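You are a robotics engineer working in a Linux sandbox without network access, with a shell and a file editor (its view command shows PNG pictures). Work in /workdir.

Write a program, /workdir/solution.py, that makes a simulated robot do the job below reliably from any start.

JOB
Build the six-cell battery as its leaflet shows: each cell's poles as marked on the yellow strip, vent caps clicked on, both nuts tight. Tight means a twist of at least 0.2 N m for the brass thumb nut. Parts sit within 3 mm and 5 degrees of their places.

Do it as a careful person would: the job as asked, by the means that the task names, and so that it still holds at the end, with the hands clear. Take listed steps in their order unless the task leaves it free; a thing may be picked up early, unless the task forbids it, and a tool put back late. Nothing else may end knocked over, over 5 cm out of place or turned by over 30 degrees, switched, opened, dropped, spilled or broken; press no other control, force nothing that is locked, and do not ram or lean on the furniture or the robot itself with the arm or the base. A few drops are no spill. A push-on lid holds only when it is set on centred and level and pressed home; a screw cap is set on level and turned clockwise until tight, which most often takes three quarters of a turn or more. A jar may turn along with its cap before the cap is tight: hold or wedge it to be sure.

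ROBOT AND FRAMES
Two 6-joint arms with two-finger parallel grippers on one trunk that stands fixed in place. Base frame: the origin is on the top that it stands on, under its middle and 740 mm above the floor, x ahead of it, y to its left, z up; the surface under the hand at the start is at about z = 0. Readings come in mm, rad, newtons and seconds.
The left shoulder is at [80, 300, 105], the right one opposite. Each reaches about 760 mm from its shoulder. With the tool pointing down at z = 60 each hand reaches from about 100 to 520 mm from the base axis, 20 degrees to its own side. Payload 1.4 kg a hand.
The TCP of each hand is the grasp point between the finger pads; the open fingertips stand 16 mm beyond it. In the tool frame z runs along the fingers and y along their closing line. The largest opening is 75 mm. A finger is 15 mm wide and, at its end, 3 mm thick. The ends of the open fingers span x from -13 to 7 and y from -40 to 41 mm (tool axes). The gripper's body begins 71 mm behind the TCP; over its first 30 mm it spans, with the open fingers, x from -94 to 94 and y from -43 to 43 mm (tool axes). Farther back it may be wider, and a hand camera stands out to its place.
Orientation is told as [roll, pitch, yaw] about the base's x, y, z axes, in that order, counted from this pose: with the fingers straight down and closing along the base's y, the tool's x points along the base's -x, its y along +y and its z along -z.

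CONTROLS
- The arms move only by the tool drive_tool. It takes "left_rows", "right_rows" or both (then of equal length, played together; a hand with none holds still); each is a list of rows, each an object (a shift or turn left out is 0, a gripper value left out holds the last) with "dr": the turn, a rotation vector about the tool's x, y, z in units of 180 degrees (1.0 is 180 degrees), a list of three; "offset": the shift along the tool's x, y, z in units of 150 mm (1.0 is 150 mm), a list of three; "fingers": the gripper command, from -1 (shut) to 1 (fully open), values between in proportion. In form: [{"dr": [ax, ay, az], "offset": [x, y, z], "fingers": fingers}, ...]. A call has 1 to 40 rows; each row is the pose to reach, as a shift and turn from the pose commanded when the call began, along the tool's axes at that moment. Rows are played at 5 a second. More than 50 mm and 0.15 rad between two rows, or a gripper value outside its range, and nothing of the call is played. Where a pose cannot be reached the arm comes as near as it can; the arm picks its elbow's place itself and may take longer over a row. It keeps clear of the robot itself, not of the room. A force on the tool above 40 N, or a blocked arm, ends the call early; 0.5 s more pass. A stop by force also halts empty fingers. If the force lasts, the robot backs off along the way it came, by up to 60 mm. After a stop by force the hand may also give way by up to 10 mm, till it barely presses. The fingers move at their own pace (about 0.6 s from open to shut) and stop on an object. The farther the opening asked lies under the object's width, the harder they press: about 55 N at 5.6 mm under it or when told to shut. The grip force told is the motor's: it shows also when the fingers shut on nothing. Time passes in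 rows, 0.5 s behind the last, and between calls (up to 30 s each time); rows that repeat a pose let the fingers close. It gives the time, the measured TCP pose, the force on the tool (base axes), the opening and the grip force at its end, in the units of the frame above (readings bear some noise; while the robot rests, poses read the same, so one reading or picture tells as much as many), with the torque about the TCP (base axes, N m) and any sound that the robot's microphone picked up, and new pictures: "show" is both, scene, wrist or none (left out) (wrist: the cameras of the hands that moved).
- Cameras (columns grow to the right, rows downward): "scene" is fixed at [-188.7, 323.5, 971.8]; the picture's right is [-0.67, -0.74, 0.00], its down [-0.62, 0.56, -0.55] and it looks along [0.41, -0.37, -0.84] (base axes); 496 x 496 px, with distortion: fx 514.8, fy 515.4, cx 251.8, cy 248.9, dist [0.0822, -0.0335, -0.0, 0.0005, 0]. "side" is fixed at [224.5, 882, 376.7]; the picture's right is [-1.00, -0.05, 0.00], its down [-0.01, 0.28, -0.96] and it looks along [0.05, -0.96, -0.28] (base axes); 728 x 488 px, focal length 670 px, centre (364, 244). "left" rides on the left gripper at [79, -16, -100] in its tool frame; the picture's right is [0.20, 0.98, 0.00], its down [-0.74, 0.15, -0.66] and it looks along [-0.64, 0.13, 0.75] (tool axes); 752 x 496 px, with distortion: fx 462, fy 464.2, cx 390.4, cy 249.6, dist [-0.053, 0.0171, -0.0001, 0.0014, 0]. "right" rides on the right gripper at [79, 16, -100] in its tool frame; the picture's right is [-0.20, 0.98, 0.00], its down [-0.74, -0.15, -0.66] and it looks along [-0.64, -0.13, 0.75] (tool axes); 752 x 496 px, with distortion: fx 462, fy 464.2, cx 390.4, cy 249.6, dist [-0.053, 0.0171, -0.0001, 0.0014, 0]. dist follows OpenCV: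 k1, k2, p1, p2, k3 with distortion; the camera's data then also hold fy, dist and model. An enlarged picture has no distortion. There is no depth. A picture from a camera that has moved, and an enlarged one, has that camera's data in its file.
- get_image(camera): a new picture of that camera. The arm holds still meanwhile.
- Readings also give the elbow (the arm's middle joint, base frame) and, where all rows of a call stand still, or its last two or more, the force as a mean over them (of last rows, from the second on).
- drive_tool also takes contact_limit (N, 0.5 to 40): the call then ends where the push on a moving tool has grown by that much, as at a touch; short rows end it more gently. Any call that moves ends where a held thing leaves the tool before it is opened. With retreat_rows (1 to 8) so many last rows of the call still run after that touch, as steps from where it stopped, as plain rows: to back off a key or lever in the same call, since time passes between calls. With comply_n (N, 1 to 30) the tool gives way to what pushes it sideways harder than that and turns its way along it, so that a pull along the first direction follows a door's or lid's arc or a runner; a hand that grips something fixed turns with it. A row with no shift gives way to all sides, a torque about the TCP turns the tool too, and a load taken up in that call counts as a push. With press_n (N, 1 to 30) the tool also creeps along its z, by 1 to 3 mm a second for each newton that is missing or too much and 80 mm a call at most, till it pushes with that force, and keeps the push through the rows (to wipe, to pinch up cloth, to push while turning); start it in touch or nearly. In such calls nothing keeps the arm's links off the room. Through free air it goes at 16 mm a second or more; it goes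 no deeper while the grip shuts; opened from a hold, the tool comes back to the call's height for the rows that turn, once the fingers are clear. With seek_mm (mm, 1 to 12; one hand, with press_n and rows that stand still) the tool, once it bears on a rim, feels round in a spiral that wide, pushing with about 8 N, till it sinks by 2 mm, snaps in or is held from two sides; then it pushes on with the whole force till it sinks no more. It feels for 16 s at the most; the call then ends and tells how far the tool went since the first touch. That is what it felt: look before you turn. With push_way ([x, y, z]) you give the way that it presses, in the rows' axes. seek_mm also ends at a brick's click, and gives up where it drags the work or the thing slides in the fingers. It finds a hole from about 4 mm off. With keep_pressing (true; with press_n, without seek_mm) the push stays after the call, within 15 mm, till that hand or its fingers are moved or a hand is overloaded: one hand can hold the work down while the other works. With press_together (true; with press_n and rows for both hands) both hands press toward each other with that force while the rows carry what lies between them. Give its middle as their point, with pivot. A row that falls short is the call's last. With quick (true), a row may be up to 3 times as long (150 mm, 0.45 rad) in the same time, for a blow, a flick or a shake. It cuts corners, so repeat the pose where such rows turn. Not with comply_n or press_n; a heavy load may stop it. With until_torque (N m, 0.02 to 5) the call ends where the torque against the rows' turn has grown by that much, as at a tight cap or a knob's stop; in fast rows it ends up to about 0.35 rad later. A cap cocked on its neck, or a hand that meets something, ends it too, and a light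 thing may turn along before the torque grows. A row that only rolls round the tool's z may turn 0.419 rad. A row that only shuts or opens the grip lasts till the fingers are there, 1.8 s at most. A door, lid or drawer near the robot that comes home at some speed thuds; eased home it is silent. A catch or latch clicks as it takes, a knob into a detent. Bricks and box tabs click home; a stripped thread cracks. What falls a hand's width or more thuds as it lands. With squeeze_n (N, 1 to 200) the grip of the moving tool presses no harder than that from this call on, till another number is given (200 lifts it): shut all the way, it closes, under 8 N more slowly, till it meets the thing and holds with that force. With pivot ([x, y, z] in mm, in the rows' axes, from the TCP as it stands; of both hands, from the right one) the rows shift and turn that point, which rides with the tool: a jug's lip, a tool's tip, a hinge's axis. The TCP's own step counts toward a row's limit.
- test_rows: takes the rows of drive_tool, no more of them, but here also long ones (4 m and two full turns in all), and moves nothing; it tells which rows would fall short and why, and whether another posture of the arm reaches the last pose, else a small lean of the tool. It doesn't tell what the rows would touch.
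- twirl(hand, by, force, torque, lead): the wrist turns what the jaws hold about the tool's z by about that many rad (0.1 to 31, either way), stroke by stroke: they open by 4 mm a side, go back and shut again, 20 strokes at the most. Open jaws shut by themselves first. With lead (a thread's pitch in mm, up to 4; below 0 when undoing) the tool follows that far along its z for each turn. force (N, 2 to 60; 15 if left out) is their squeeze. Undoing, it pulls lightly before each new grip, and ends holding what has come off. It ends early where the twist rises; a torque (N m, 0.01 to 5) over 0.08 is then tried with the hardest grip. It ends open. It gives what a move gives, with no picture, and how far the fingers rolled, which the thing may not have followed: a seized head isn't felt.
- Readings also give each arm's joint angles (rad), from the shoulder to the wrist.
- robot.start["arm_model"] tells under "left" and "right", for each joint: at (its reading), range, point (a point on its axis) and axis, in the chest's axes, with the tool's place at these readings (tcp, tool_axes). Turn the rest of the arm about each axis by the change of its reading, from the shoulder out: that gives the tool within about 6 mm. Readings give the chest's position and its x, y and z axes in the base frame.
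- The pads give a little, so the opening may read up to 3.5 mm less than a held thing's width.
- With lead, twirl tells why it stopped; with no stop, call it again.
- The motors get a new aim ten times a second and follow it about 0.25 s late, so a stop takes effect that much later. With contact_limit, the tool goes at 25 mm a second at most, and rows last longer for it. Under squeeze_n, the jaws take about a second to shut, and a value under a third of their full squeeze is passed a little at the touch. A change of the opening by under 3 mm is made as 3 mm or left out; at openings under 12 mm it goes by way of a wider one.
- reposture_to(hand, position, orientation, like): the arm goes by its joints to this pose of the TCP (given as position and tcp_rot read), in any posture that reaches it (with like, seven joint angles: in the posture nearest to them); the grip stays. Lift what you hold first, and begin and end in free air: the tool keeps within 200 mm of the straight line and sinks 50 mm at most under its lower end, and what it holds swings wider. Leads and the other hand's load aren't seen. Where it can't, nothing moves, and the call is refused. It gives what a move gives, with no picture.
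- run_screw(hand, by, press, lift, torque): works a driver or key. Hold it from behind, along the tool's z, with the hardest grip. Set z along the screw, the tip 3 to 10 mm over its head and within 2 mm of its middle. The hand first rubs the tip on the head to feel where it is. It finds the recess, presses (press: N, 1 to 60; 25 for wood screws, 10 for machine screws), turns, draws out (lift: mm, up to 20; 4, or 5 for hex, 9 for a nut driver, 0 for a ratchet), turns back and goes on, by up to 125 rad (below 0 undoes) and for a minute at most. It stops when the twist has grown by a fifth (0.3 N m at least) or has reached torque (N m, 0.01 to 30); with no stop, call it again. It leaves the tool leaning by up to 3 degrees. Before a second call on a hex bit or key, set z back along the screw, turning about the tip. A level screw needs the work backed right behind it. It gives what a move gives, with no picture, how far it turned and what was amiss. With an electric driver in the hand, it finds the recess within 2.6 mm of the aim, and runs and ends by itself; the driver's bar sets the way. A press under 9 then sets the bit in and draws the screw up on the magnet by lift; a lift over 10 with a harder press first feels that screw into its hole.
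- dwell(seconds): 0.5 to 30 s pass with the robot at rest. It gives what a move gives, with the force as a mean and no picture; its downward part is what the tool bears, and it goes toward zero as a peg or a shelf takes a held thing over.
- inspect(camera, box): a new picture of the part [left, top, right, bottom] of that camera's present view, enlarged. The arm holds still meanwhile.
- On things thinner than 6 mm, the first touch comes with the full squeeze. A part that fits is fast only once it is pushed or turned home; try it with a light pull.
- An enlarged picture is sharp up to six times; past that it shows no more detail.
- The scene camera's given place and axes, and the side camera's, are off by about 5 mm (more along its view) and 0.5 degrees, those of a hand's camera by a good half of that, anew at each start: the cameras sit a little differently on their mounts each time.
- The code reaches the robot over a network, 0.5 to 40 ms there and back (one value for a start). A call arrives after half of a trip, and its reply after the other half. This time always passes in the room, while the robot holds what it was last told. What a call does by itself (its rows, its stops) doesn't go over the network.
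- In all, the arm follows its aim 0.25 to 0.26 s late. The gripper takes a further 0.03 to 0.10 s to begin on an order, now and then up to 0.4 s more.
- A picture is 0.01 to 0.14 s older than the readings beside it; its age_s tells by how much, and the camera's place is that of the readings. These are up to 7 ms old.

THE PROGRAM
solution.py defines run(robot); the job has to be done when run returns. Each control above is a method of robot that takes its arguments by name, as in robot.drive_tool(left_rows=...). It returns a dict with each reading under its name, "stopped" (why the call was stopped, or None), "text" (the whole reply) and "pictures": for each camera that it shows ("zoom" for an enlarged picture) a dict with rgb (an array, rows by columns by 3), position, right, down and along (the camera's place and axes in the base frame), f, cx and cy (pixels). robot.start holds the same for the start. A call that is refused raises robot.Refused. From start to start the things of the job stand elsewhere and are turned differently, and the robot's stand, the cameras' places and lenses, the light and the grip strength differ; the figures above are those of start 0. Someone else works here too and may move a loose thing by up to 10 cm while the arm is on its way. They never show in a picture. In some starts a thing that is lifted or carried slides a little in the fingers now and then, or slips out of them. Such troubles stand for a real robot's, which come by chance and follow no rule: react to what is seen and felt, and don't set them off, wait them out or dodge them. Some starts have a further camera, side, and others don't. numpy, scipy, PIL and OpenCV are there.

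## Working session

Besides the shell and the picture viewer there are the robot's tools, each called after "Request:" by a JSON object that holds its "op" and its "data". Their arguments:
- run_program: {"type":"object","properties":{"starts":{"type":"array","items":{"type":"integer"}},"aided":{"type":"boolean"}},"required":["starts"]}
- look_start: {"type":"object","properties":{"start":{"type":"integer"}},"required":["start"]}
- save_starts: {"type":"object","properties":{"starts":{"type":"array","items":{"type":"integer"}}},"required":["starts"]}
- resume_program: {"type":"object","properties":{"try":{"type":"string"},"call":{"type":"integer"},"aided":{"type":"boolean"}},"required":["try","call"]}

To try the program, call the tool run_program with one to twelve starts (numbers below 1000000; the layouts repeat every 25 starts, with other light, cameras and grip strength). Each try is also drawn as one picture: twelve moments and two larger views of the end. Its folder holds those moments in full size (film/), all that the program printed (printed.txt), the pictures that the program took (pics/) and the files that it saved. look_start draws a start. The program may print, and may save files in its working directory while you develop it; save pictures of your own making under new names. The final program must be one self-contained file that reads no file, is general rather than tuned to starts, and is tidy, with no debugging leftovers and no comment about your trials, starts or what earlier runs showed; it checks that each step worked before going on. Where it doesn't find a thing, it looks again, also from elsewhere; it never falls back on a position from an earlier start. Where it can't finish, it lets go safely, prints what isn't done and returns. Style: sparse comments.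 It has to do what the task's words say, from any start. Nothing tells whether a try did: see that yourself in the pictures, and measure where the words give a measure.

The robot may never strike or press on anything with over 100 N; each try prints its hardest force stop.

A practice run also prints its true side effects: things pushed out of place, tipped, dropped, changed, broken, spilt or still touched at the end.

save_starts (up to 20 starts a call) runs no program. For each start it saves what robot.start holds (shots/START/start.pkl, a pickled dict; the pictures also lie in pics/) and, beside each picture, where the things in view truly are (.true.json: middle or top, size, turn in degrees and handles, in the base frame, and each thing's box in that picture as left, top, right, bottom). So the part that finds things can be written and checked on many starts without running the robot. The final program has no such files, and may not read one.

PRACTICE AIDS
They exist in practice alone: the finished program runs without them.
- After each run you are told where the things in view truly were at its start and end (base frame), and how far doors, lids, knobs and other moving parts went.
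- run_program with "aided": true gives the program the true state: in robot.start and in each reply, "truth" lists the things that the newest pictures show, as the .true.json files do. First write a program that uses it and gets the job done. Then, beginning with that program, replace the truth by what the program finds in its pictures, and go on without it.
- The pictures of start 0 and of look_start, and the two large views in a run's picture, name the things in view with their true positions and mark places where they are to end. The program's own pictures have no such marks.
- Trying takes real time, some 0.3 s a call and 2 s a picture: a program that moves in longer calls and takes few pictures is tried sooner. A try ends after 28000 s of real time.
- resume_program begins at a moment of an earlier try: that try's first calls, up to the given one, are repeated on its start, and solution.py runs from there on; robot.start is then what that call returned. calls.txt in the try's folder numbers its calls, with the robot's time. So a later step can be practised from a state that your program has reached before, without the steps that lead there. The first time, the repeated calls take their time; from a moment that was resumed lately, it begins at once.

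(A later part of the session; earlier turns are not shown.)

```bash
cd /workdir; cat src/30_view.py src/40_belief.py
```

```text
# ---------------------------------------------------------------- pictures

TABLE_RGB = np.array([200.0, 160, 100])
# Colours of each stuff once the table reads TABLE_RGB: log red/green, log green/blue, log brightness, and their spreads.
COLOURS = {
    WOOD: [(.215, .45, 0, .03, .06, .3)],
    BLUE: [(-.27, -.19, -.8, .09, .08, .45)],
    STRIP: [(.28, 1.3, -.5, .06, .3, .3)],
    RED: [(1.17, .22, -.45, .2, .13, .3), (.7, .12, -.25, .15, .08, .25)],
    BLACK: [(.05, .08, -1.1, .05, .06, .33), (.17, .28, -1.3, .06, .1, .27)],
    CREAM: [(.07, .23, .2, .035, .05, .25), (.17, .39, -.1, .04, .06, .3)],
    STEEL: [(.08, .13, -.3, .08, .09, .45), (.2, .33, -.45, .06, .06, .25)],
    ORANGE: [(.76, 1.0, -.35, .07, .22, .3), (.55, .55, 0, .08, .1, .15)],
    COPPER: [(.6, .62, -.6, .1, .16, .3), (.37, .42, -.3, .06, .07, .35)],
    YELLOW: [(.25, 1.6, -.2, .055, .3, .32), (.12, .9, .15, .035, .1, .15)],
    BRASS: [(.35, 1.1, -.8, .08, .22, .4), (.24, .95, .1, .06, .13, .25)],
    CLEAR: [(.1, .22, 0, .04, .06, .3)],
    DARK: [(.15, .3, -1.4, .2, .4, .45)],
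    MARK: [(1.1, .3, -.7, .25, .2, .35), (.15, .25, -1.5, .12, .2, .4)],
    PAPER: [(.03, .06, .2, .035, .05, .25)],
    FINGER: [(.13, .25, -1.15, .07, .12, .25)],
}


def tint(rgb):
    v = np.log(rgb + 10.0)
    return np.stack([v[..., 0] - v[..., 1], v[..., 1] - v[..., 2], np.log((rgb.mean(-1) + 10) / 163)], -1)


def colour_table():
    shades = tint(np.indices((64, 64, 80)).reshape(3, -1).T[:, ::-1] * 4 + 2.0).astype(np.float32)
    table = np.zeros((len(COLOURS), len(shades)), np.float32)
    for stuff, blobs in COLOURS.items():
        for blob in np.array(blobs, np.float32):
            far = (((shades - blob[:3]) / blob[3:]) ** 2).sum(1)
            table[stuff] = np.maximum(table[stuff], 1 / (1 + (far / 7) ** 3))
    return table, shades[:, 2].copy()


LIKENESS, BRIGHTNESS = colour_table()
SHADE = np.array([blobs[0][2] for blobs in COLOURS.values()], np.float32)


def table_colour(rgb, before):
    """The bare table's colour in a picture; the earlier value where too little of it shows."""
    px = cv2.blur(rgb, (3, 3))[::6, ::6].reshape(-1, 3).astype(float)
    t = tint(px * (1 if before is None else TABLE_RGB / before))
    if before is None:
        near = (abs(t[:, 0] - 0.25) < 0.17) & (abs(t[:, 1] - 0.6) < 0.27)
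        near &= t[:, 2] > np.percentile(t[near, 2] if near.any() else t[:, 2], 30)
    else:
        near = (abs(t[:, 0] - 0.22) < 0.06) & (abs(t[:, 1] - 0.47) < 0.12) & (t[:, 2] > -0.8)
    if near.mean() < 0.04:
        return TABLE_RGB if before is None else before
    return np.median(px[near], 0)


class View:
    """A picture without distortion, its colours levelled by the table's."""

    def __init__(self, shot, wood, fixed=False):
        rgb, self.fixed = np.ascontiguousarray(shot['rgb']), fixed
        self.given = pose(shot['position'], square(np.c_[shot['right'], shot['down'], shot['along']]))
        self.focal = np.array([shot['f'], shot.get('fy', shot['f'])])
        self.centre = np.array([shot['cx'], shot['cy']]) - 0.5
        self.size = np.array(rgb.shape[1::-1])
        self.clear = np.ones(rgb.shape[:2], np.uint8)
        if shot.get('dist') is not None:
            K = np.c_[np.r_[np.diag(self.focal), [[0, 0]]], np.r_[self.centre, 1]]
            grid = cv2.initUndistortRectifyMap(K, np.array(shot['dist'], float), None, K, rgb.shape[1::-1], cv2.CV_32F)
            rgb = cv2.remap(rgb, *grid, cv2.INTER_CUBIC, borderMode=cv2.BORDER_REPLICATE)
            self.clear = cv2.remap(self.clear, *grid, cv2.INTER_NEAREST)
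        self.clear[[0, 1, -2, -1]] = self.clear[:, [0, 1, -2, -1]] = 0
        self.wood = table_colour(rgb, wood)
        self.rgb = cv2.GaussianBlur(rgb.astype(np.float32) * np.float32(TABLE_RGB / self.wood), (0, 0), 0.7)
        c = np.minimum(self.rgb * 0.25, [79, 63, 63]).astype(np.int32)
        self.code = (c[..., 2] * 64 + c[..., 1]) * 80 + c[..., 0]

    def pixels(self, P):
        return P[..., :2] / np.maximum(P[..., 2:], 1) * self.focal + self.centre

    def rays(self, uv):
        x = (uv - self.centre) / self.focal
        return unit(np.concatenate([x, np.ones_like(x[..., :1])], -1))

    def at(self, layer, uv):
        u = np.clip(uv[..., 0] + 0.5, 0, self.size[0] - 1).astype(np.int32)
        v = np.clip(uv[..., 1] + 0.5, 0, self.size[1] - 1).astype(np.int32)
        return layer[v, u]

    def like(self, stuff):
        return LIKENESS[stuff][self.code]

    def hide(self, P, margin=0, layer=None):
        """Takes the outline of these points (camera frame) out of the picture."""
        P = P[P[:, 2] > 8]
        if len(P) > 2:
            hull = cv2.convexHull(np.clip(self.pixels(P), -5000, 5000).astype(np.int32))
            layer = self.clear if layer is None else layer
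            cv2.fillConvexPoly(layer, hull, 0)
            if margin:
                cv2.polylines(layer, [hull], True, 0, 2 * margin)

    def hide_balls(self, P, radii):
        for (u, v), z, r in zip(self.pixels(P), P[:, 2], radii):
            if z > 60 and abs(u) + abs(v) < 9000:
                cv2.circle(self.clear, (int(u), int(v)), int(r * self.focal[0] / z), 0, -1)

    def spots(self, weight, least):
        """Middles and areas of the patches where the weight is high."""
        _, _, stats, middles = cv2.connectedComponentsWithStats(np.uint8(weight > 0.5) & self.clear)
        big = np.nonzero(stats[1:, 4] >= least)[0] + 1
        return middles[big], stats[big, 4]


# ---------------------------------------------------------------- fitting a shape to a picture

RANDOM = np.random.default_rng(0).standard_normal((1500, 6))


class Outline:
    """The edge points of a part that a camera can see. T and the others' poses are in the camera's frame."""

    def __init__(self, view, shape, T, others, most=260, cut=True):
        eye = inv(T)[:3, 3]
        P, along, out, inner, outer = shape.outline(eye)
        self.whole = len(P)
        Pc = move(T, P)
        keep = np.nonzero((Pc[:, 2] > 25) & (view.at(view.clear, view.pixels(Pc)) >= cut))[0]
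        if len(keep) > 2 * most:
            keep = keep[np.argsort(RANDOM[keep % 1500, 0])[:2 * most]]
        P, along, out, inner, outer, Pc = (a[keep] for a in (P, along, out, inner, outer, Pc))
        far = norm(Pc)
        gap = np.maximum(2 * far / view.focal[0], 0.5)[:, None] * (out @ T[:3, :3].T)
        rays = unit(np.r_[Pc, Pc + gap])
        depth, stuff = shape.cast(eye, rays @ T[:3, :3])
        hidden = depth[:len(P)] < far - 1.5
        for other, To in others:
            middle = move(To, other.middle)
            if (norm(np.cross(rays, middle)) < other.size).any():
                d, s = other.cast(inv(To)[:3, 3], rays @ To[:3, :3], 0)
                hidden |= np.minimum(d[:len(P)], d[len(P):]) < far - 1.5
                depth, stuff = np.minimum(d, depth), np.where(d < depth, s, stuff)
        behind = np.where(np.isfinite(depth), stuff, WOOD)[len(P):]
        seen = np.nonzero(~hidden)[0]
        self.share = len(seen) / max(len(P), 1) * min(1, len(P) / min(self.whole, 2 * most))
        seen = seen[np.argsort(RANDOM[seen, 1])[:most]]
        self.P, self.along, self.out, self.inner = P[seen], along[seen], out[seen], inner[seen]
        self.outer = np.where(outer < 0, behind, outer)[seen]

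    def project(self, view, T):
        """Pixels, outward normals in the picture, and the pixels' change per nudge of the part."""
        Pc, R = move(T, self.P), T[:3, :3]
        z = np.maximum(Pc[:, 2], 10)[:, None, None]
        D = (R[:2] - Pc[:, :2, None] / z * R[2]) * view.focal[:, None] / z
        t = (D @ self.along[:, :, None])[..., 0]
        n = unit(t[:, ::-1] * [1, -1])
        n *= np.sign((n * (D @ self.out[:, :, None])[..., 0]).sum(1))[:, None]
        return view.pixels(Pc), n, np.concatenate([D, np.cross(self.P[:, None], D)], 2)

    def match(self, view, uv, n, width):
        """How well the colours on both sides of the edges agree with the part's, for many placings at once."""
        inside, outside = view.at(view.code, uv - min(width, 3) * n), view.at(view.code, uv + width * n)
        a = LIKENESS[self.inner, inside]
        step = a - LIKENESS[self.inner, outside]
        step += 0.5 * (LIKENESS[self.outer, outside] - LIKENESS[self.outer, inside])
        drop = np.clip(SHADE[self.inner] - SHADE[self.outer], -1, 1)
        step += drop * np.clip(1.5 * (BRIGHTNESS[inside] - BRIGHTNESS[outside]), -0.7, 0.7)
        weight = np.where(np.isin(self.inner, (CREAM, STEEL, CLEAR)), 0.5, 1)
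        return (np.where(view.at(view.clear, uv), 0.6 * a + step, 0.6) * weight).mean(-1)

    def edges(self, view, uv, n, reach):
        """Where along each normal the picture has a fitting edge, and how sure that is."""
        s = np.arange(-reach - 2, reach + 2.01, 0.5)
        grid = (uv[:, None] + s[:, None] * n[:, None]).astype(np.float32)
        rgb = cv2.remap(view.rgb, grid, None, cv2.INTER_LINEAR, borderMode=cv2.BORDER_REPLICATE)
        d = rgb[:, 3:] - rgb[:, :-3]
        slope = norm(d + 1.2 * (d - d.mean(-1, keepdims=True)))
        slope = (slope[:, 1:] + slope[:, :-1]) / 2
        left, mid, right = slope[:, 1:-3], slope[:, 2:-2], slope[:, 3:-1]
        strength = (mid / (rgb[:, 4:-4].mean(-1) + 25)) ** 2
        like = LIKENESS[self.inner[:, None], view.at(view.code, grid)]
        differs = (self.inner != self.outer)[:, None]
        sure = strength / (strength + 0.012) * (0.2 + 0.8 * like[:, :-8]) * (1 - 0.5 * differs * like[:, 8:])
        sure *= (mid >= left) & (mid > right) & (view.at(view.clear, grid[:, 4:-4]) > 0)
        k = np.arange(len(uv)), np.argmax(sure * np.exp(-(s[4:-4] / reach) ** 2), 1)
        bend = np.maximum(2 * mid[k] - left[k] - right[k], 1e-6)
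        return s[4:-4][k[1]] + np.clip(0.25 * (right[k] - left[k]) / bend, -0.3, 0.3), sure[k], like[k]


def search(view, line, T, cov):
    """The likeliest nudge by the colours alone, from draws that close in on it."""
    uv, n, J = line.project(view, T)
    info, mean, size = np.linalg.inv(cov), np.zeros(6), np.ptp(uv, axis=0).min()
    for count in (1500, 600, 400, 400, 400, 400):
        blur = np.sqrt(np.einsum('nij,jk,nik->n', J, cov, J).mean() / 2)
        if blur < 1.3:
            break
        draws = mean + 1.3 * np.r_[[[0] * 6], RANDOM[:count]] @ np.linalg.cholesky(cov).T
        spots = np.float32(uv) + (np.float32(draws) @ np.float32(J.reshape(-1, 6).T)).reshape(len(draws), -1, 2)
        score = line.match(view, spots, np.float32(n), np.clip(0.4 * blur, 1.5, max(size / 5, 1.5)))
        best = draws[np.argsort(((draws @ info) * draws).sum(1) * 0.006 - score)[:25]]
        share = unit(np.arange(25.0, 0, -1)) ** 2
        mean = share @ best
        cov = 0.8 * (best - mean).T * share @ (best - mean) + 0.06 * cov
    return mean


class Fit:
    """A part's pose in a picture, from a guess T and its covariance. shift is the nudge from the guess."""

    def __init__(self, view, shape, T, cov, others=()):
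        self.T, self.shift, self.info, self.score, self.count, self.share = T, np.zeros(6), np.zeros((6, 6)), 0, 0, 0
        self.surprise = 0
        line = Outline(view, shape, T, others, 150)
        if len(line.P) < 12:
            return
        prior, self.shift = np.linalg.inv(cov), search(view, line, T, cov)
        for reach in (6, 4, 3, 2, 2):
            self.T = T @ nudge(self.shift)
            if reach > 2:
                line = Outline(view, shape, self.T, others)
            self.count, self.share = len(line.P), line.share
            if self.count < 12:
                return
            uv, n, J = line.project(view, self.T)
            off, sure, like = line.edges(view, uv, n, reach)
            J, step = (n[:, None] @ J)[:, 0], np.zeros(6)
            for _ in range(4):
                miss = off - J @ step
                w = sure / (1 + (miss / (0.3 * reach)) ** 2) * min(1, 60 / self.count) / 0.4
                self.info = J.T * w @ J
                step = np.linalg.solve(self.info + prior, J.T @ (w * off) - prior @ self.shift)
            self.shift = self.shift + step
        self.T, self.line, self.hit = T @ nudge(self.shift), line, np.minimum(2 * sure, 1) * (abs(miss) < 1.2)
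        self.score = (self.hit * (0.3 + 0.7 * like)).mean()
        self.surprise = self.shift @ prior @ self.shift


# ---------------------------------------------------------------- what is believed, and how firmly

class Guess:
    """A pose, and how a nudge of it follows from the belief's unknowns."""

    def __init__(self, T, A):
        self.T, self.A = T, A

    def __matmul__(self, other):
        if isinstance(other, Guess):
            return Guess(self.T @ other.T, adjoint(inv(other.T)) @ self.A + other.A)
        return Guess(self.T @ other, adjoint(inv(other)) @ self.A)

    def inv(self):
        return Guess(inv(self.T), -adjoint(self.T) @ self.A)


class Belief:
    """A Kalman filter over the cameras' places, the arms' errors and the parts' poses."""
    SIZE = 300

    def __init__(self):
        self.P, self.unknowns, self.free = np.zeros((self.SIZE, self.SIZE)), [], list(range(self.SIZE))

    def cov(self, guess):
        return guess.A @ self.P @ guess.A.T

    def learn(self, guess, shift, info, blur):
        """Takes in a fit that was made under the guess's covariance plus blur."""
        gain = self.P @ guess.A.T
        S = guess.A @ gain + blur
        step = gain @ np.linalg.solve(S, shift)
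        self.P -= gain @ np.linalg.solve(np.eye(len(S)) + info @ S, info) @ gain.T
        self.P = (self.P + self.P.T) / 2
        for unknown in self.unknowns:
            unknown.shift(step[unknown.at])

    def measure(self, guess, miss, noise):
        """Takes in a direct reading of what the guess's rows stand for."""
        S, info = self.cov(guess) + 1e-6 * np.eye(len(miss)), np.diag(np.asarray(noise, float) ** -2)
        self.learn(guess, S @ np.linalg.solve(S + np.linalg.inv(info), miss), info, 1e-6 * np.eye(len(miss)))


class Numbers:
    def __init__(self, belief, cov):
        self.belief, self.value = belief, np.zeros(len(cov))
        self.at, belief.free = belief.free[:len(cov)], belief.free[len(cov):]
        self.A = np.eye(belief.SIZE)[self.at]
        belief.unknowns.append(self)
        self.loosen(cov)

    def shift(self, step):
        self.value = self.value + step

    def loosen(self, cov):
        self.belief.P[np.ix_(self.at, self.at)] += cov

    def fade(self, keep):
        self.belief.P[self.at] *= keep
        self.belief.P[:, self.at] *= keep
        self.value = self.value * keep

    def drop(self):
        self.fade(0)
        self.belief.unknowns.remove(self)
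        self.belief.free = self.belief.free + self.at


class Frame(Numbers):
    def __init__(self, belief, T, cov):
        super().__init__(belief, cov)
        self.T = T

    def shift(self, step):
        self.T = self.T @ nudge(step)

    def guess(self):
        return Guess(self.T, self.A)

    def become(self, guess):
        P = self.belief.P
        P[self.at] = guess.A @ P
        P[:, self.at] = P @ guess.A.T
        self.T = pose(guess.T[:3, 3], square(guess.T[:3, :3]))

    def restart(self, T, cov):
        self.fade(0)
        self.loosen(cov)
        self.T = T
```

```bash
cd /workdir; cat src/50_arm.py src/60_world.py
```

```text
# ---------------------------------------------------------------- one arm

class Arm:
    """Where an arm truly is, as learnt from pictures, and how far its joints trail their commands."""
    STIFF = np.array([80, 80, 80, 10, 10, 10]) * 1000.0
    SLACK = spread(0.5, 0.15)
    MIDDLE = np.array([0, 0.2, 1.3, 1.1, 0, 0])

    def __init__(self, belief, start, name):
        self.name, self.side = name, 1 if name == 'left' else -1
        self.chain = Chain(start['arm_model'][name], start['chest position'])
        self.stand = Frame(belief, pose(self.chain.base), spread((6, 6, 3), (0.7, 0.7, 0.3)))
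        self.bend = Numbers(belief, np.diag(np.r_[0.008, 0.008, 0.008, 0.04, 0.04, 0.05, [0.004] * 6] ** 2))
        self.tip = Frame(belief, np.eye(4), spread((0.4, 0.4, 1), 0.15))
        self.slack = Frame(belief, np.eye(4), self.SLACK)
        self.mount = Frame(belief, camera_mount(self.side), spread(2.6, 0.25))
        self.body = hand_balls(self.side)
        self.band = np.array([6, 15, 14, 13, 11, 10]) * 1e-3
        self.bias = np.zeros(6)
        self.q, self.held, self.opening = None, None, 75.0
        self.read(start)
        self.aimed = self.q.copy()

    def read(self, reply):
        get = lambda key: reply[f'{self.name}_{key}']
        roll, pitch, yaw = get('tcp_rot')
        q = self.chain.solve(pose(get('position'), spin(2, yaw) @ spin(1, pitch) @ spin(0, roll) @ DOWN))[0]
        rough = self.chain.joints(get('joint angles'))
        q = q if abs(q - rough).max() < 0.02 else rough
        if self.q is not None and abs(q - self.q).max() > 2e-4:
            keep = np.exp(-norm(q - self.q) / 0.6 - 0.15)
            self.slack.fade(keep)
            self.slack.T = nudge(keep * nudge_of(self.slack.T))
            self.slack.loosen((1 - keep ** 2) * self.SLACK)
        self.q, self.width = q, get('grip_width')
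        self.force, self.torque = np.array(get('wrist_force')), np.array(get('wrist_torque'))

    def bent(self, q):
        return self.bend.value[:6] + self.bend.value[6:] * (q - self.MIDDLE)

    def links(self, q):
        points, T = self.chain.links(q + self.bent(q))
        stand = self.stand.T @ pose(-self.chain.base)
        return move(stand, points), stand @ T @ self.tip.T @ self.slack.T

    def where(self, q=None):
        return self.links(self.q if q is None else q)[1]

    def solve(self, T):
        q, room = self.chain.solve(pose(self.chain.base) @ inv(self.stand.T) @ T @ inv(self.tip.T @ self.slack.T))
        inside = self.chain.room(q)
        q = q - self.bent(q)
        return q, np.minimum(self.chain.room(q), np.where(room < inside, room, 9))

    def guess(self):
        q = self.q + self.bent(self.q)
        J = self.chain.jacobian(q)
        joints = Guess(self.chain.tool(q), np.c_[J, J * (self.q - self.MIDDLE)] @ self.bend.A)
        return self.stand.guess() @ pose(-self.chain.base) @ joints @ self.tip.guess() @ self.slack.guess()

    def camera(self):
        return self.guess() @ self.mount.guess()

    def balls(self, q, opening):
        """Balls that fill the hand and then the arm, for each row of joint angles: middles and radii."""
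        q = np.atleast_2d(q)
        points, T = self.links(q)
        finger = FINGER_BALLS + (0, opening / 2, 0, 0)
        hand = np.vstack([finger, finger * (1, -1, 1, 1), self.body])
        shoulder, elbow, wrist, knuckle = points[:, :, None]
        ahead = lambda a: (spin(2, q[:, 0]) @ spin(1, a) @ -X)[:, None]
        crank, motor = elbow + 60 * ahead(q[:, 1] + q[:, 2]), ahead(q[:, 1:4].sum(1))
        t = np.linspace(0, 1, 6)[:, None]
        parts = [hand[:, :3] @ T[:, :3, :3].swapaxes(1, 2) + T[:, None, :3, 3], knuckle + 62 * motor,
                 (2 * knuckle + wrist) / 3 + 35 * motor, crank + t * (wrist - crank), shoulder + t * (elbow - shoulder)]
        return np.concatenate(parts, 1), np.r_[hand[:, 3], 39, 40, 46, 40, 38, 38, 38, 43, 45, 38, 35, 35, 38, 44]

    def strain(self, q, force, point=np.zeros(3)):
        """How far the commands must lead the joints for a force (N, base axes) at a point of the tool."""
        local = self.chain.tool(q)[:3, :3].T @ force
        return self.chain.jacobian(q).T @ np.r_[local, np.cross(point, local)] / self.STIFF

    def sag(self, q):
        if self.held is None:
            return self.bias
        return self.bias + self.strain(q, Z * WEIGHT[self.held.kind], move(self.held.T, self.held.shape.middle))

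    def commands(self, Q):
        """Commands that lead a run of joint angles by each joint's friction."""
        lead, rows = np.clip(self.aimed - self.q - self.sag(self.q), -self.band, self.band), []
        for before, q in zip([self.q, *Q], Q):
            lead = np.clip(lead + 4 * (q - before), -self.band, self.band)
            rows.append(q + self.sag(q) + lead)
        return np.array(rows)

    def learn_friction(self, moved):
        way = np.sign(moved) * (abs(moved) > 0.003)
        miss = np.clip(self.aimed - self.q - self.sag(self.q) - way * self.band, -0.012, 0.012) * abs(way)
        self.bias = self.bias + 0.3 * miss
        self.band = np.clip(self.band + 0.12 * way * miss, 0.003, 0.03)

    def rows(self, C):
        here = inv(self.chain.tool(self.aimed))
        steps = [nudge_of(here @ T) for T in self.chain.tool(C)]
        fingers = float(np.clip(self.opening / 37.5 - 1, -1, 1))
        return [dict(offset=(s[:3] / 150).tolist(), dr=(s[3:] / np.pi).tolist(), fingers=fingers) for s in steps]

    def gaps(self, Q):
        """Shifts (mm) and turns (rad) of the tool between rows of joint angles."""
        T = self.chain.tool(Q)
        cos = (np.einsum('nij,nij->n', T[1:, :3, :3], T[:-1, :3, :3]) - 1) / 2
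        return norm(np.diff(T[:, :3, 3], axis=0)), np.arccos(np.clip(cos, -1, 1))

    def paced(self, Q, speed=1.0):
        """A path from here, cut into rows, gentle at both ends."""
        Q = np.vstack([self.q, Q])
        Q = np.vstack([np.linspace(a, b, 6, endpoint=False) for a, b in zip(Q, Q[1:])] + [Q[-1]])
        mm, rad = self.gaps(Q)
        s = np.r_[0, np.cumsum(np.maximum.reduce([mm / 40, rad / 0.125, abs(np.diff(Q, axis=0)).max(1) / 0.16]))]
        for n in range(2, 999):
            steps = np.minimum(np.minimum(0.3 * np.arange(1, n + 1), 0.12 * 1.7 ** np.arange(n)[::-1]), speed)
            if steps.sum() >= s[-1]:
                at = np.cumsum(steps) * s[-1] / steps.sum()
                return np.array([np.interp(at, s, column) for column in Q.T]).T


# ---------------------------------------------------------------- the table and what stands on it

COUNT = dict(leaflet=1, carrier=1, cell=6, cover=1, link=5, cap=6, nut=2)
WEIGHT = dict(cell=1.5, cover=0.8, link=0.2, cap=0.02, nut=0.5)
# To find a part: its telling stuff, the least area of that (mm2), turns to try, how far to look round it, in what steps.
CLUES = dict(leaflet=(PAPER, 9000, np.arange(-24, 25, 8), (70, 130), 14), carrier=(BLUE, 2500, np.arange(0, 180, 8), (100, 20), 10),
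             cell=(RED, 120, np.arange(0, 360, 20), (8, 8), 4), cover=(BLACK, 450, np.arange(0, 180, 9), (30, 6), 6),
             link=(ORANGE, 90, np.arange(0, 180, 15), (5, 5), 2.5), cap=(YELLOW, 60, [0], (4, 4), 2),
             nut=(BRASS, 100, [0], (8, 8), 2))
BLUR = spread(0.1, 0.1)


def corners(box):
    return np.array([(x, y, z) for x in box[[0, 3]] for y in box[[1, 4]] for z in box[[2, 5]]])


def resting(mm, deg):
    return spread((*np.broadcast_to(mm, 2), 0.05), (0.05, 0.05, deg))


class Thing(Frame):
    """A part. Its pose counts from its holder: a hand, another part, or (None) the table."""

    def __init__(self, belief, kind, T, cov):
        super().__init__(belief, T, cov)
        self.kind, self.shape, self.holder, self.lost, self.fit = kind, SHAPES[kind], None, False, None

    def guess(self):
        return super().guess() if self.holder is None else self.holder.guess() @ super().guess()

    def where(self):
        return self.T if self.holder is None else self.holder.where() @ self.T

    def pass_to(self, holder):
        self.become(self.guess() if holder is None else holder.guess().inv() @ self.guess())
        self.holder = holder


class Floor:
    """Which squares of the table have been seen bare, or covered by something that is no part."""
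    STEP, ORIGIN = 10.0, np.array([-90.0, -900])

    def __init__(self):
        self.grid = np.dstack([np.moveaxis(np.indices((88, 180)), 0, -1) * self.STEP + self.ORIGIN, np.zeros((88, 180))])
        self.votes, self.searched = np.zeros((88, 180)), np.zeros((88, 180), bool)
        self.height, self.lo, self.hi = np.zeros((88, 180)), np.array([-999, -450.0]), np.array([600, 450.0])

    def at(self, layer, P):
        i = np.clip(np.rint((P[..., :2] - self.ORIGIN) / self.STEP), 0, np.array(layer.shape) - 1).astype(int)
        return layer[i[..., 0], i[..., 1]]

    def take(self, view, eye, unhidden):
        P = move(inv(eye), self.grid)
        uv, coarse = view.pixels(P), norm(P) / view.focal[0]
        seen = (P[..., 2] > 30) & (view.at(unhidden, uv) > 0) & (norm(P) < 4 * eye[2, 3]) & (coarse < 6)
        t = tint(view.at(view.rgb, uv))
        wood = (abs(t[..., 0] - 0.225) < 0.06) & (abs(t[..., 1] - 0.47) < 0.115) & (t[..., 2] > -1.1)
        self.votes = np.clip(self.votes + seen * np.where(wood, 1.5, -1), -2, 3)
        self.searched |= seen & (coarse < 1.4)

    def survey(self):
        """The table's bounds, beyond which walls may stand, and the heights to keep above."""
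        bare = cv2.morphologyEx(np.uint8(self.votes > 0), cv2.MORPH_OPEN, np.ones((3, 3)))
        _, patch, stats, _ = cv2.connectedComponentsWithStats(cv2.dilate(bare, np.ones((7, 7))))
        bare = bare & (stats[patch, 4] > 500)
        if bare.sum() > 500:
            xs, ys = np.nonzero(bare.sum(1) > 7)[0], np.nonzero(bare.sum(0) > 7)[0]
            self.lo[1], self.hi = self.grid[0, ys[0], 1] - 4, self.grid[xs[-1], ys[-1], :2] + 4
        inside = ((self.grid[..., :2] > self.lo + 15) & (self.grid[..., :2] < self.hi - 15)).all(-1)
        covered = np.uint8(inside & (self.votes < 0) & (self.grid[..., 0] > 180))
        solid = cv2.morphologyEx(covered, cv2.MORPH_OPEN, np.ones((5, 5)))
        self.height = np.where(solid, 100 + 20 * cv2.distanceTransform(solid, cv2.DIST_L2, 3), 0)
        self.apart = cv2.distanceTransform(1 - solid, cv2.DIST_L2, 5) * self.STEP - 5
        self.height = cv2.dilate(self.height, np.ones((9, 9)))


class World:
    def __init__(self, belief):
        self.belief, self.things, self.floor = belief, [], Floor()
        self.strip, self.marks = 0.0, np.zeros((2, 6))

    def all(self, kind):
        return [t for t in self.things if t.kind == kind and not t.lost]

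    def loose(self, kind):
        return [t for t in self.all(kind) if t.holder is None]

    def shown(self):
        return [t for t in self.things if not t.lost and not getattr(t.holder, 'lost', False)]

    def forget(self, thing):
        thing.lost = True
        if thing.kind != 'carrier':
            self.things.remove(thing)
            thing.drop()

    def others(self, eye, but=None):
        return [(t.shape, inv(eye) @ t.where()) for t in self.shown() if t is not but]

    def fit(self, view, camera, thing, extra=BLUR):
        eye = camera()
        guess = eye.inv() @ thing.guess()
        fit = Fit(view, thing.shape, guess.T, self.belief.cov(guess) + extra, self.others(eye.T, thing))
        fit.guess, fit.good = guess, fit.score > 0.52 and fit.count >= 20 and fit.surprise < 40
        return fit

    def accept(self, thing, fit):
        self.belief.learn(fit.guess, fit.shift, fit.info, BLUR)
        thing.fit = fit

    def see(self, view, camera, most=9, wanted=()):
        """Fits the known things that show. Returns those that fitted and those that are plainly not there."""
        eye, sizes = inv(camera().T), {}
        for thing in self.shown():
            thing.fit = None
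            uv = view.pixels(move(eye @ thing.where(), thing.shape.edges[::5, :3]))
            shows = view.at(view.clear, uv) > 0
            if shows.mean() > 0.1 and (thing.kind != 'leaflet' or view.fixed):
                sizes[thing] = norm(np.ptp(uv[shows], axis=0)) * (1.5 if thing.kind == 'carrier' else 1)
        chosen = sorted(sizes, key=lambda t: (t not in wanted, -sizes[t]))[:most]
        good, failed = [], []
        for thing in sorted(chosen, key=lambda t: (t.kind == 'leaflet', -sizes[t])):
            if sizes[thing] > 14:
                fit = self.fit(view, camera, thing)
                (good if fit.good else failed).append(thing)
                if fit.good:
                    self.accept(thing, fit)
        gone = []
        for thing in failed:
            fit = self.fit(view, camera, thing)
            if not fit.good and fit.share > 0.3 and not isinstance(thing.holder, Thing):
                wider = resting(7, 8 if thing.shape.size < 100 else 3) if thing.holder is None else spread(3, 8)
                wide = self.fit(view, camera, thing, wider + BLUR)
                if wide.good and wide.score > max(0.6, fit.score + 0.1):
                    thing.loosen(wider)
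                    fit = wide
            if fit.good:
                self.accept(thing, fit)
                good.append(thing)
            elif fit.share > 0.5 and fit.score < 0.36 and sizes[thing] > 20:
                gone.append(thing)
        return good, gone

    def find(self, view, camera, kinds):
        """Looks for parts that aren't known yet, wherever their colour shows."""
        found = []
        for kind in kinds:
            stuff, least = CLUES[kind][:2]
            weight = view.like(stuff)
            if kind in ('leaflet', 'carrier'):
                weight = cv2.morphologyEx(weight, cv2.MORPH_CLOSE, np.ones((5, 5)))
            for uv, area in sorted(zip(*view.spots(weight, 12)), key=lambda spot: -spot[1])[:14]:
                eye, ray = camera().T, view.rays(uv)
                down = -(eye[:3, :3] @ ray)[2]
                far = (eye[2, 3] - SHAPES[kind].key[2]) / max(down, 1e-3)
                place, area = move(eye, ray * far), area * (far / view.focal[0]) ** 2
                if down < 0.25 or far < 40 or area < least or norm(place[:2]) > 950 or place[0] > 740:
                    continue
                if kind != 'leaflet' and (far > 1.6 * view.focal[0] * (1 + SHAPES[kind].size / 40) or area > 25 * least):
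                    continue
                hits = [shape.cast(inv(T)[:3, 3], ray[None] @ T[:3, :3], -1.5) for shape, T in self.others(eye)]
                if any(d[0] < far + (400 if s[0] == stuff else 8) for d, s in hits):
                    continue
                thing = self.try_out(view, camera, kind, place)
                if thing:
                    found.append(thing)
                    if COUNT[kind] == 1:
                        break
        return found

    def try_out(self, view, camera, kind, place):
        shape, (yaws, reach, step) = SHAPES[kind], CLUES[kind][2:]
        eye = camera().T
        near = [(s, T) for s, T in self.others(eye) if norm(np.cross(unit(move(inv(eye), place)), move(T, s.middle))) < s.size + shape.size]
        shifts = np.mgrid[-reach[0]:reach[0] + 1:step, -reach[1]:reach[1] + 1:step].reshape(2, -1).T
        rest, tries = pose(R=turn(Y * 29 * DEG * (kind == 'leaflet'))), []
        for yaw in yaws:
            T = flat(0, 0, yaw * DEG)
            T[:2, 3] = (place - move(T @ rest, shape.key))[:2]
            line = Outline(view, shape, inv(eye) @ T @ rest, near, 100, cut=False)
            if len(line.P) > 15:
                uv, n, _ = line.project(view, inv(eye) @ T @ rest)
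                spots = view.pixels(move(inv(eye) @ T, move(rest, line.P) + np.c_[shifts, 0 * shifts[:, 0]][:, None]))
                score = line.match(view, spots, n, max(1.5, 0.6 * step * view.focal[0] / norm(place - eye[:3, 3])))
                tries += [(score[i], T @ flat(*shifts[i]) @ rest) for i in np.argsort(-score)[:1 + (shape.size > 100)]]
        cov = resting(1.2 * step, 0.6 * np.diff(yaws)[0] if len(yaws) > 1 else 0.1)
        if kind == 'leaflet':
            cov = adjoint(inv(rest)) @ (cov + spread(0, (0, 1, 0))) @ adjoint(inv(rest)).T
        thing, best = Thing(self.belief, kind, np.eye(4), cov), None
        tries = [T for score, T in sorted(tries, key=lambda t: -t[0])[:3 if shape.size > 100 else 2] if score > 0.4]
        while tries:
            thing.T = tries.pop(0)
            fit = self.fit(view, camera, thing)
            if fit.good and fit.share > 0.45 and fit.score > (best[0].score + 0.01 if best else 0.62):
                best = fit, thing.T
                if kind == 'carrier':
                    tries += [eye @ fit.T @ flat(k * PITCH, 0) for k in (-1, 1)]
        if best is None:
            return thing.drop()
        fit, thing.T = best
        self.accept(thing, fit)
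        return self.enter(thing)

    def enter(self, thing):
        """Adds a newly found part; a known one that it overlaps, or one too many, must have been moved."""
        same = [t for t in self.things if t.kind == thing.kind]
        if same and thing.kind == 'carrier':
            flip = flat(0, 0, np.pi * (same[0].T[:2, 0] @ thing.T[:2, 0] < 0))
            same[0].become(thing.guess() @ flip)
            same[0].lost, same[0].fit = False, thing.fit
            thing.drop()
            return same[0]
        stale = sorted((t for t in same if t.holder is None and t.fit is None), key=lambda t: norm(t.T[:2, 3] - thing.T[:2, 3]))
        if stale and (len(same) >= COUNT[thing.kind] or norm(stale[0].T[:2, 3] - thing.T[:2, 3]) < 0.9 * min(thing.shape.hi - thing.shape.lo)):
            self.forget(stale[0])
        self.things.append(thing)
        return thing

    def map(self, view, eye):
        unhidden = view.clear.copy()
        for thing in self.shown():
            T, shape = inv(eye) @ thing.where(), thing.shape
            for box in shape.hull if thing.kind in ('carrier', 'cover') else [np.r_[shape.lo, shape.hi]]:
                view.hide(move(T, corners(box)), 3, unhidden)
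        self.floor.take(view, eye, unhidden)

    def read_strip(self, view, eye, carrier):
        """Counts on which long side the yellow strip shows, and which of its marks are red."""
        ring = 7.6 * np.array([(1, 0, 1), (1, 0, -1), (-1, 0, 1), (-1, 0, -1)]) / 2 ** 0.5
        xs = (np.arange(6) - 2.5) * PITCH
        for k, side in enumerate((-1, 1)):
            marks = np.c_[xs, np.full(6, 31.6 * side), np.full(6, 25.3)]
            P = move(inv(eye) @ carrier.where(), marks[:, None] + np.r_[ring, 16 * np.array([X, -X])])
            rays = unit(P).reshape(-1, 3)
            depth = np.min([s.cast(inv(T)[:3, 3], rays @ T[:3, :3])[0] for s, T in self.others(eye)], 0).reshape(6, 6)
            facing = -side * unit(P) @ (inv(eye) @ carrier.where())[:3, 1]
            uv = view.pixels(P)
            shows = (depth > norm(P) - 2) & (view.at(view.clear, uv) > 0) & (facing * view.focal[0] / norm(P) > 0.2)
            t = tint(view.at(view.rgb, uv))
            yellow = shows * np.clip((t[..., 1] - 0.5) * 4, -1, 1)
            self.strip -= side * yellow[:, 4:].sum()
            self.marks[k] += (shows * np.clip((t[..., 0] - 0.5) * 4, -1, 1))[:, :4].sum(1) * (yellow[:, 4:].sum() > 0)
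```

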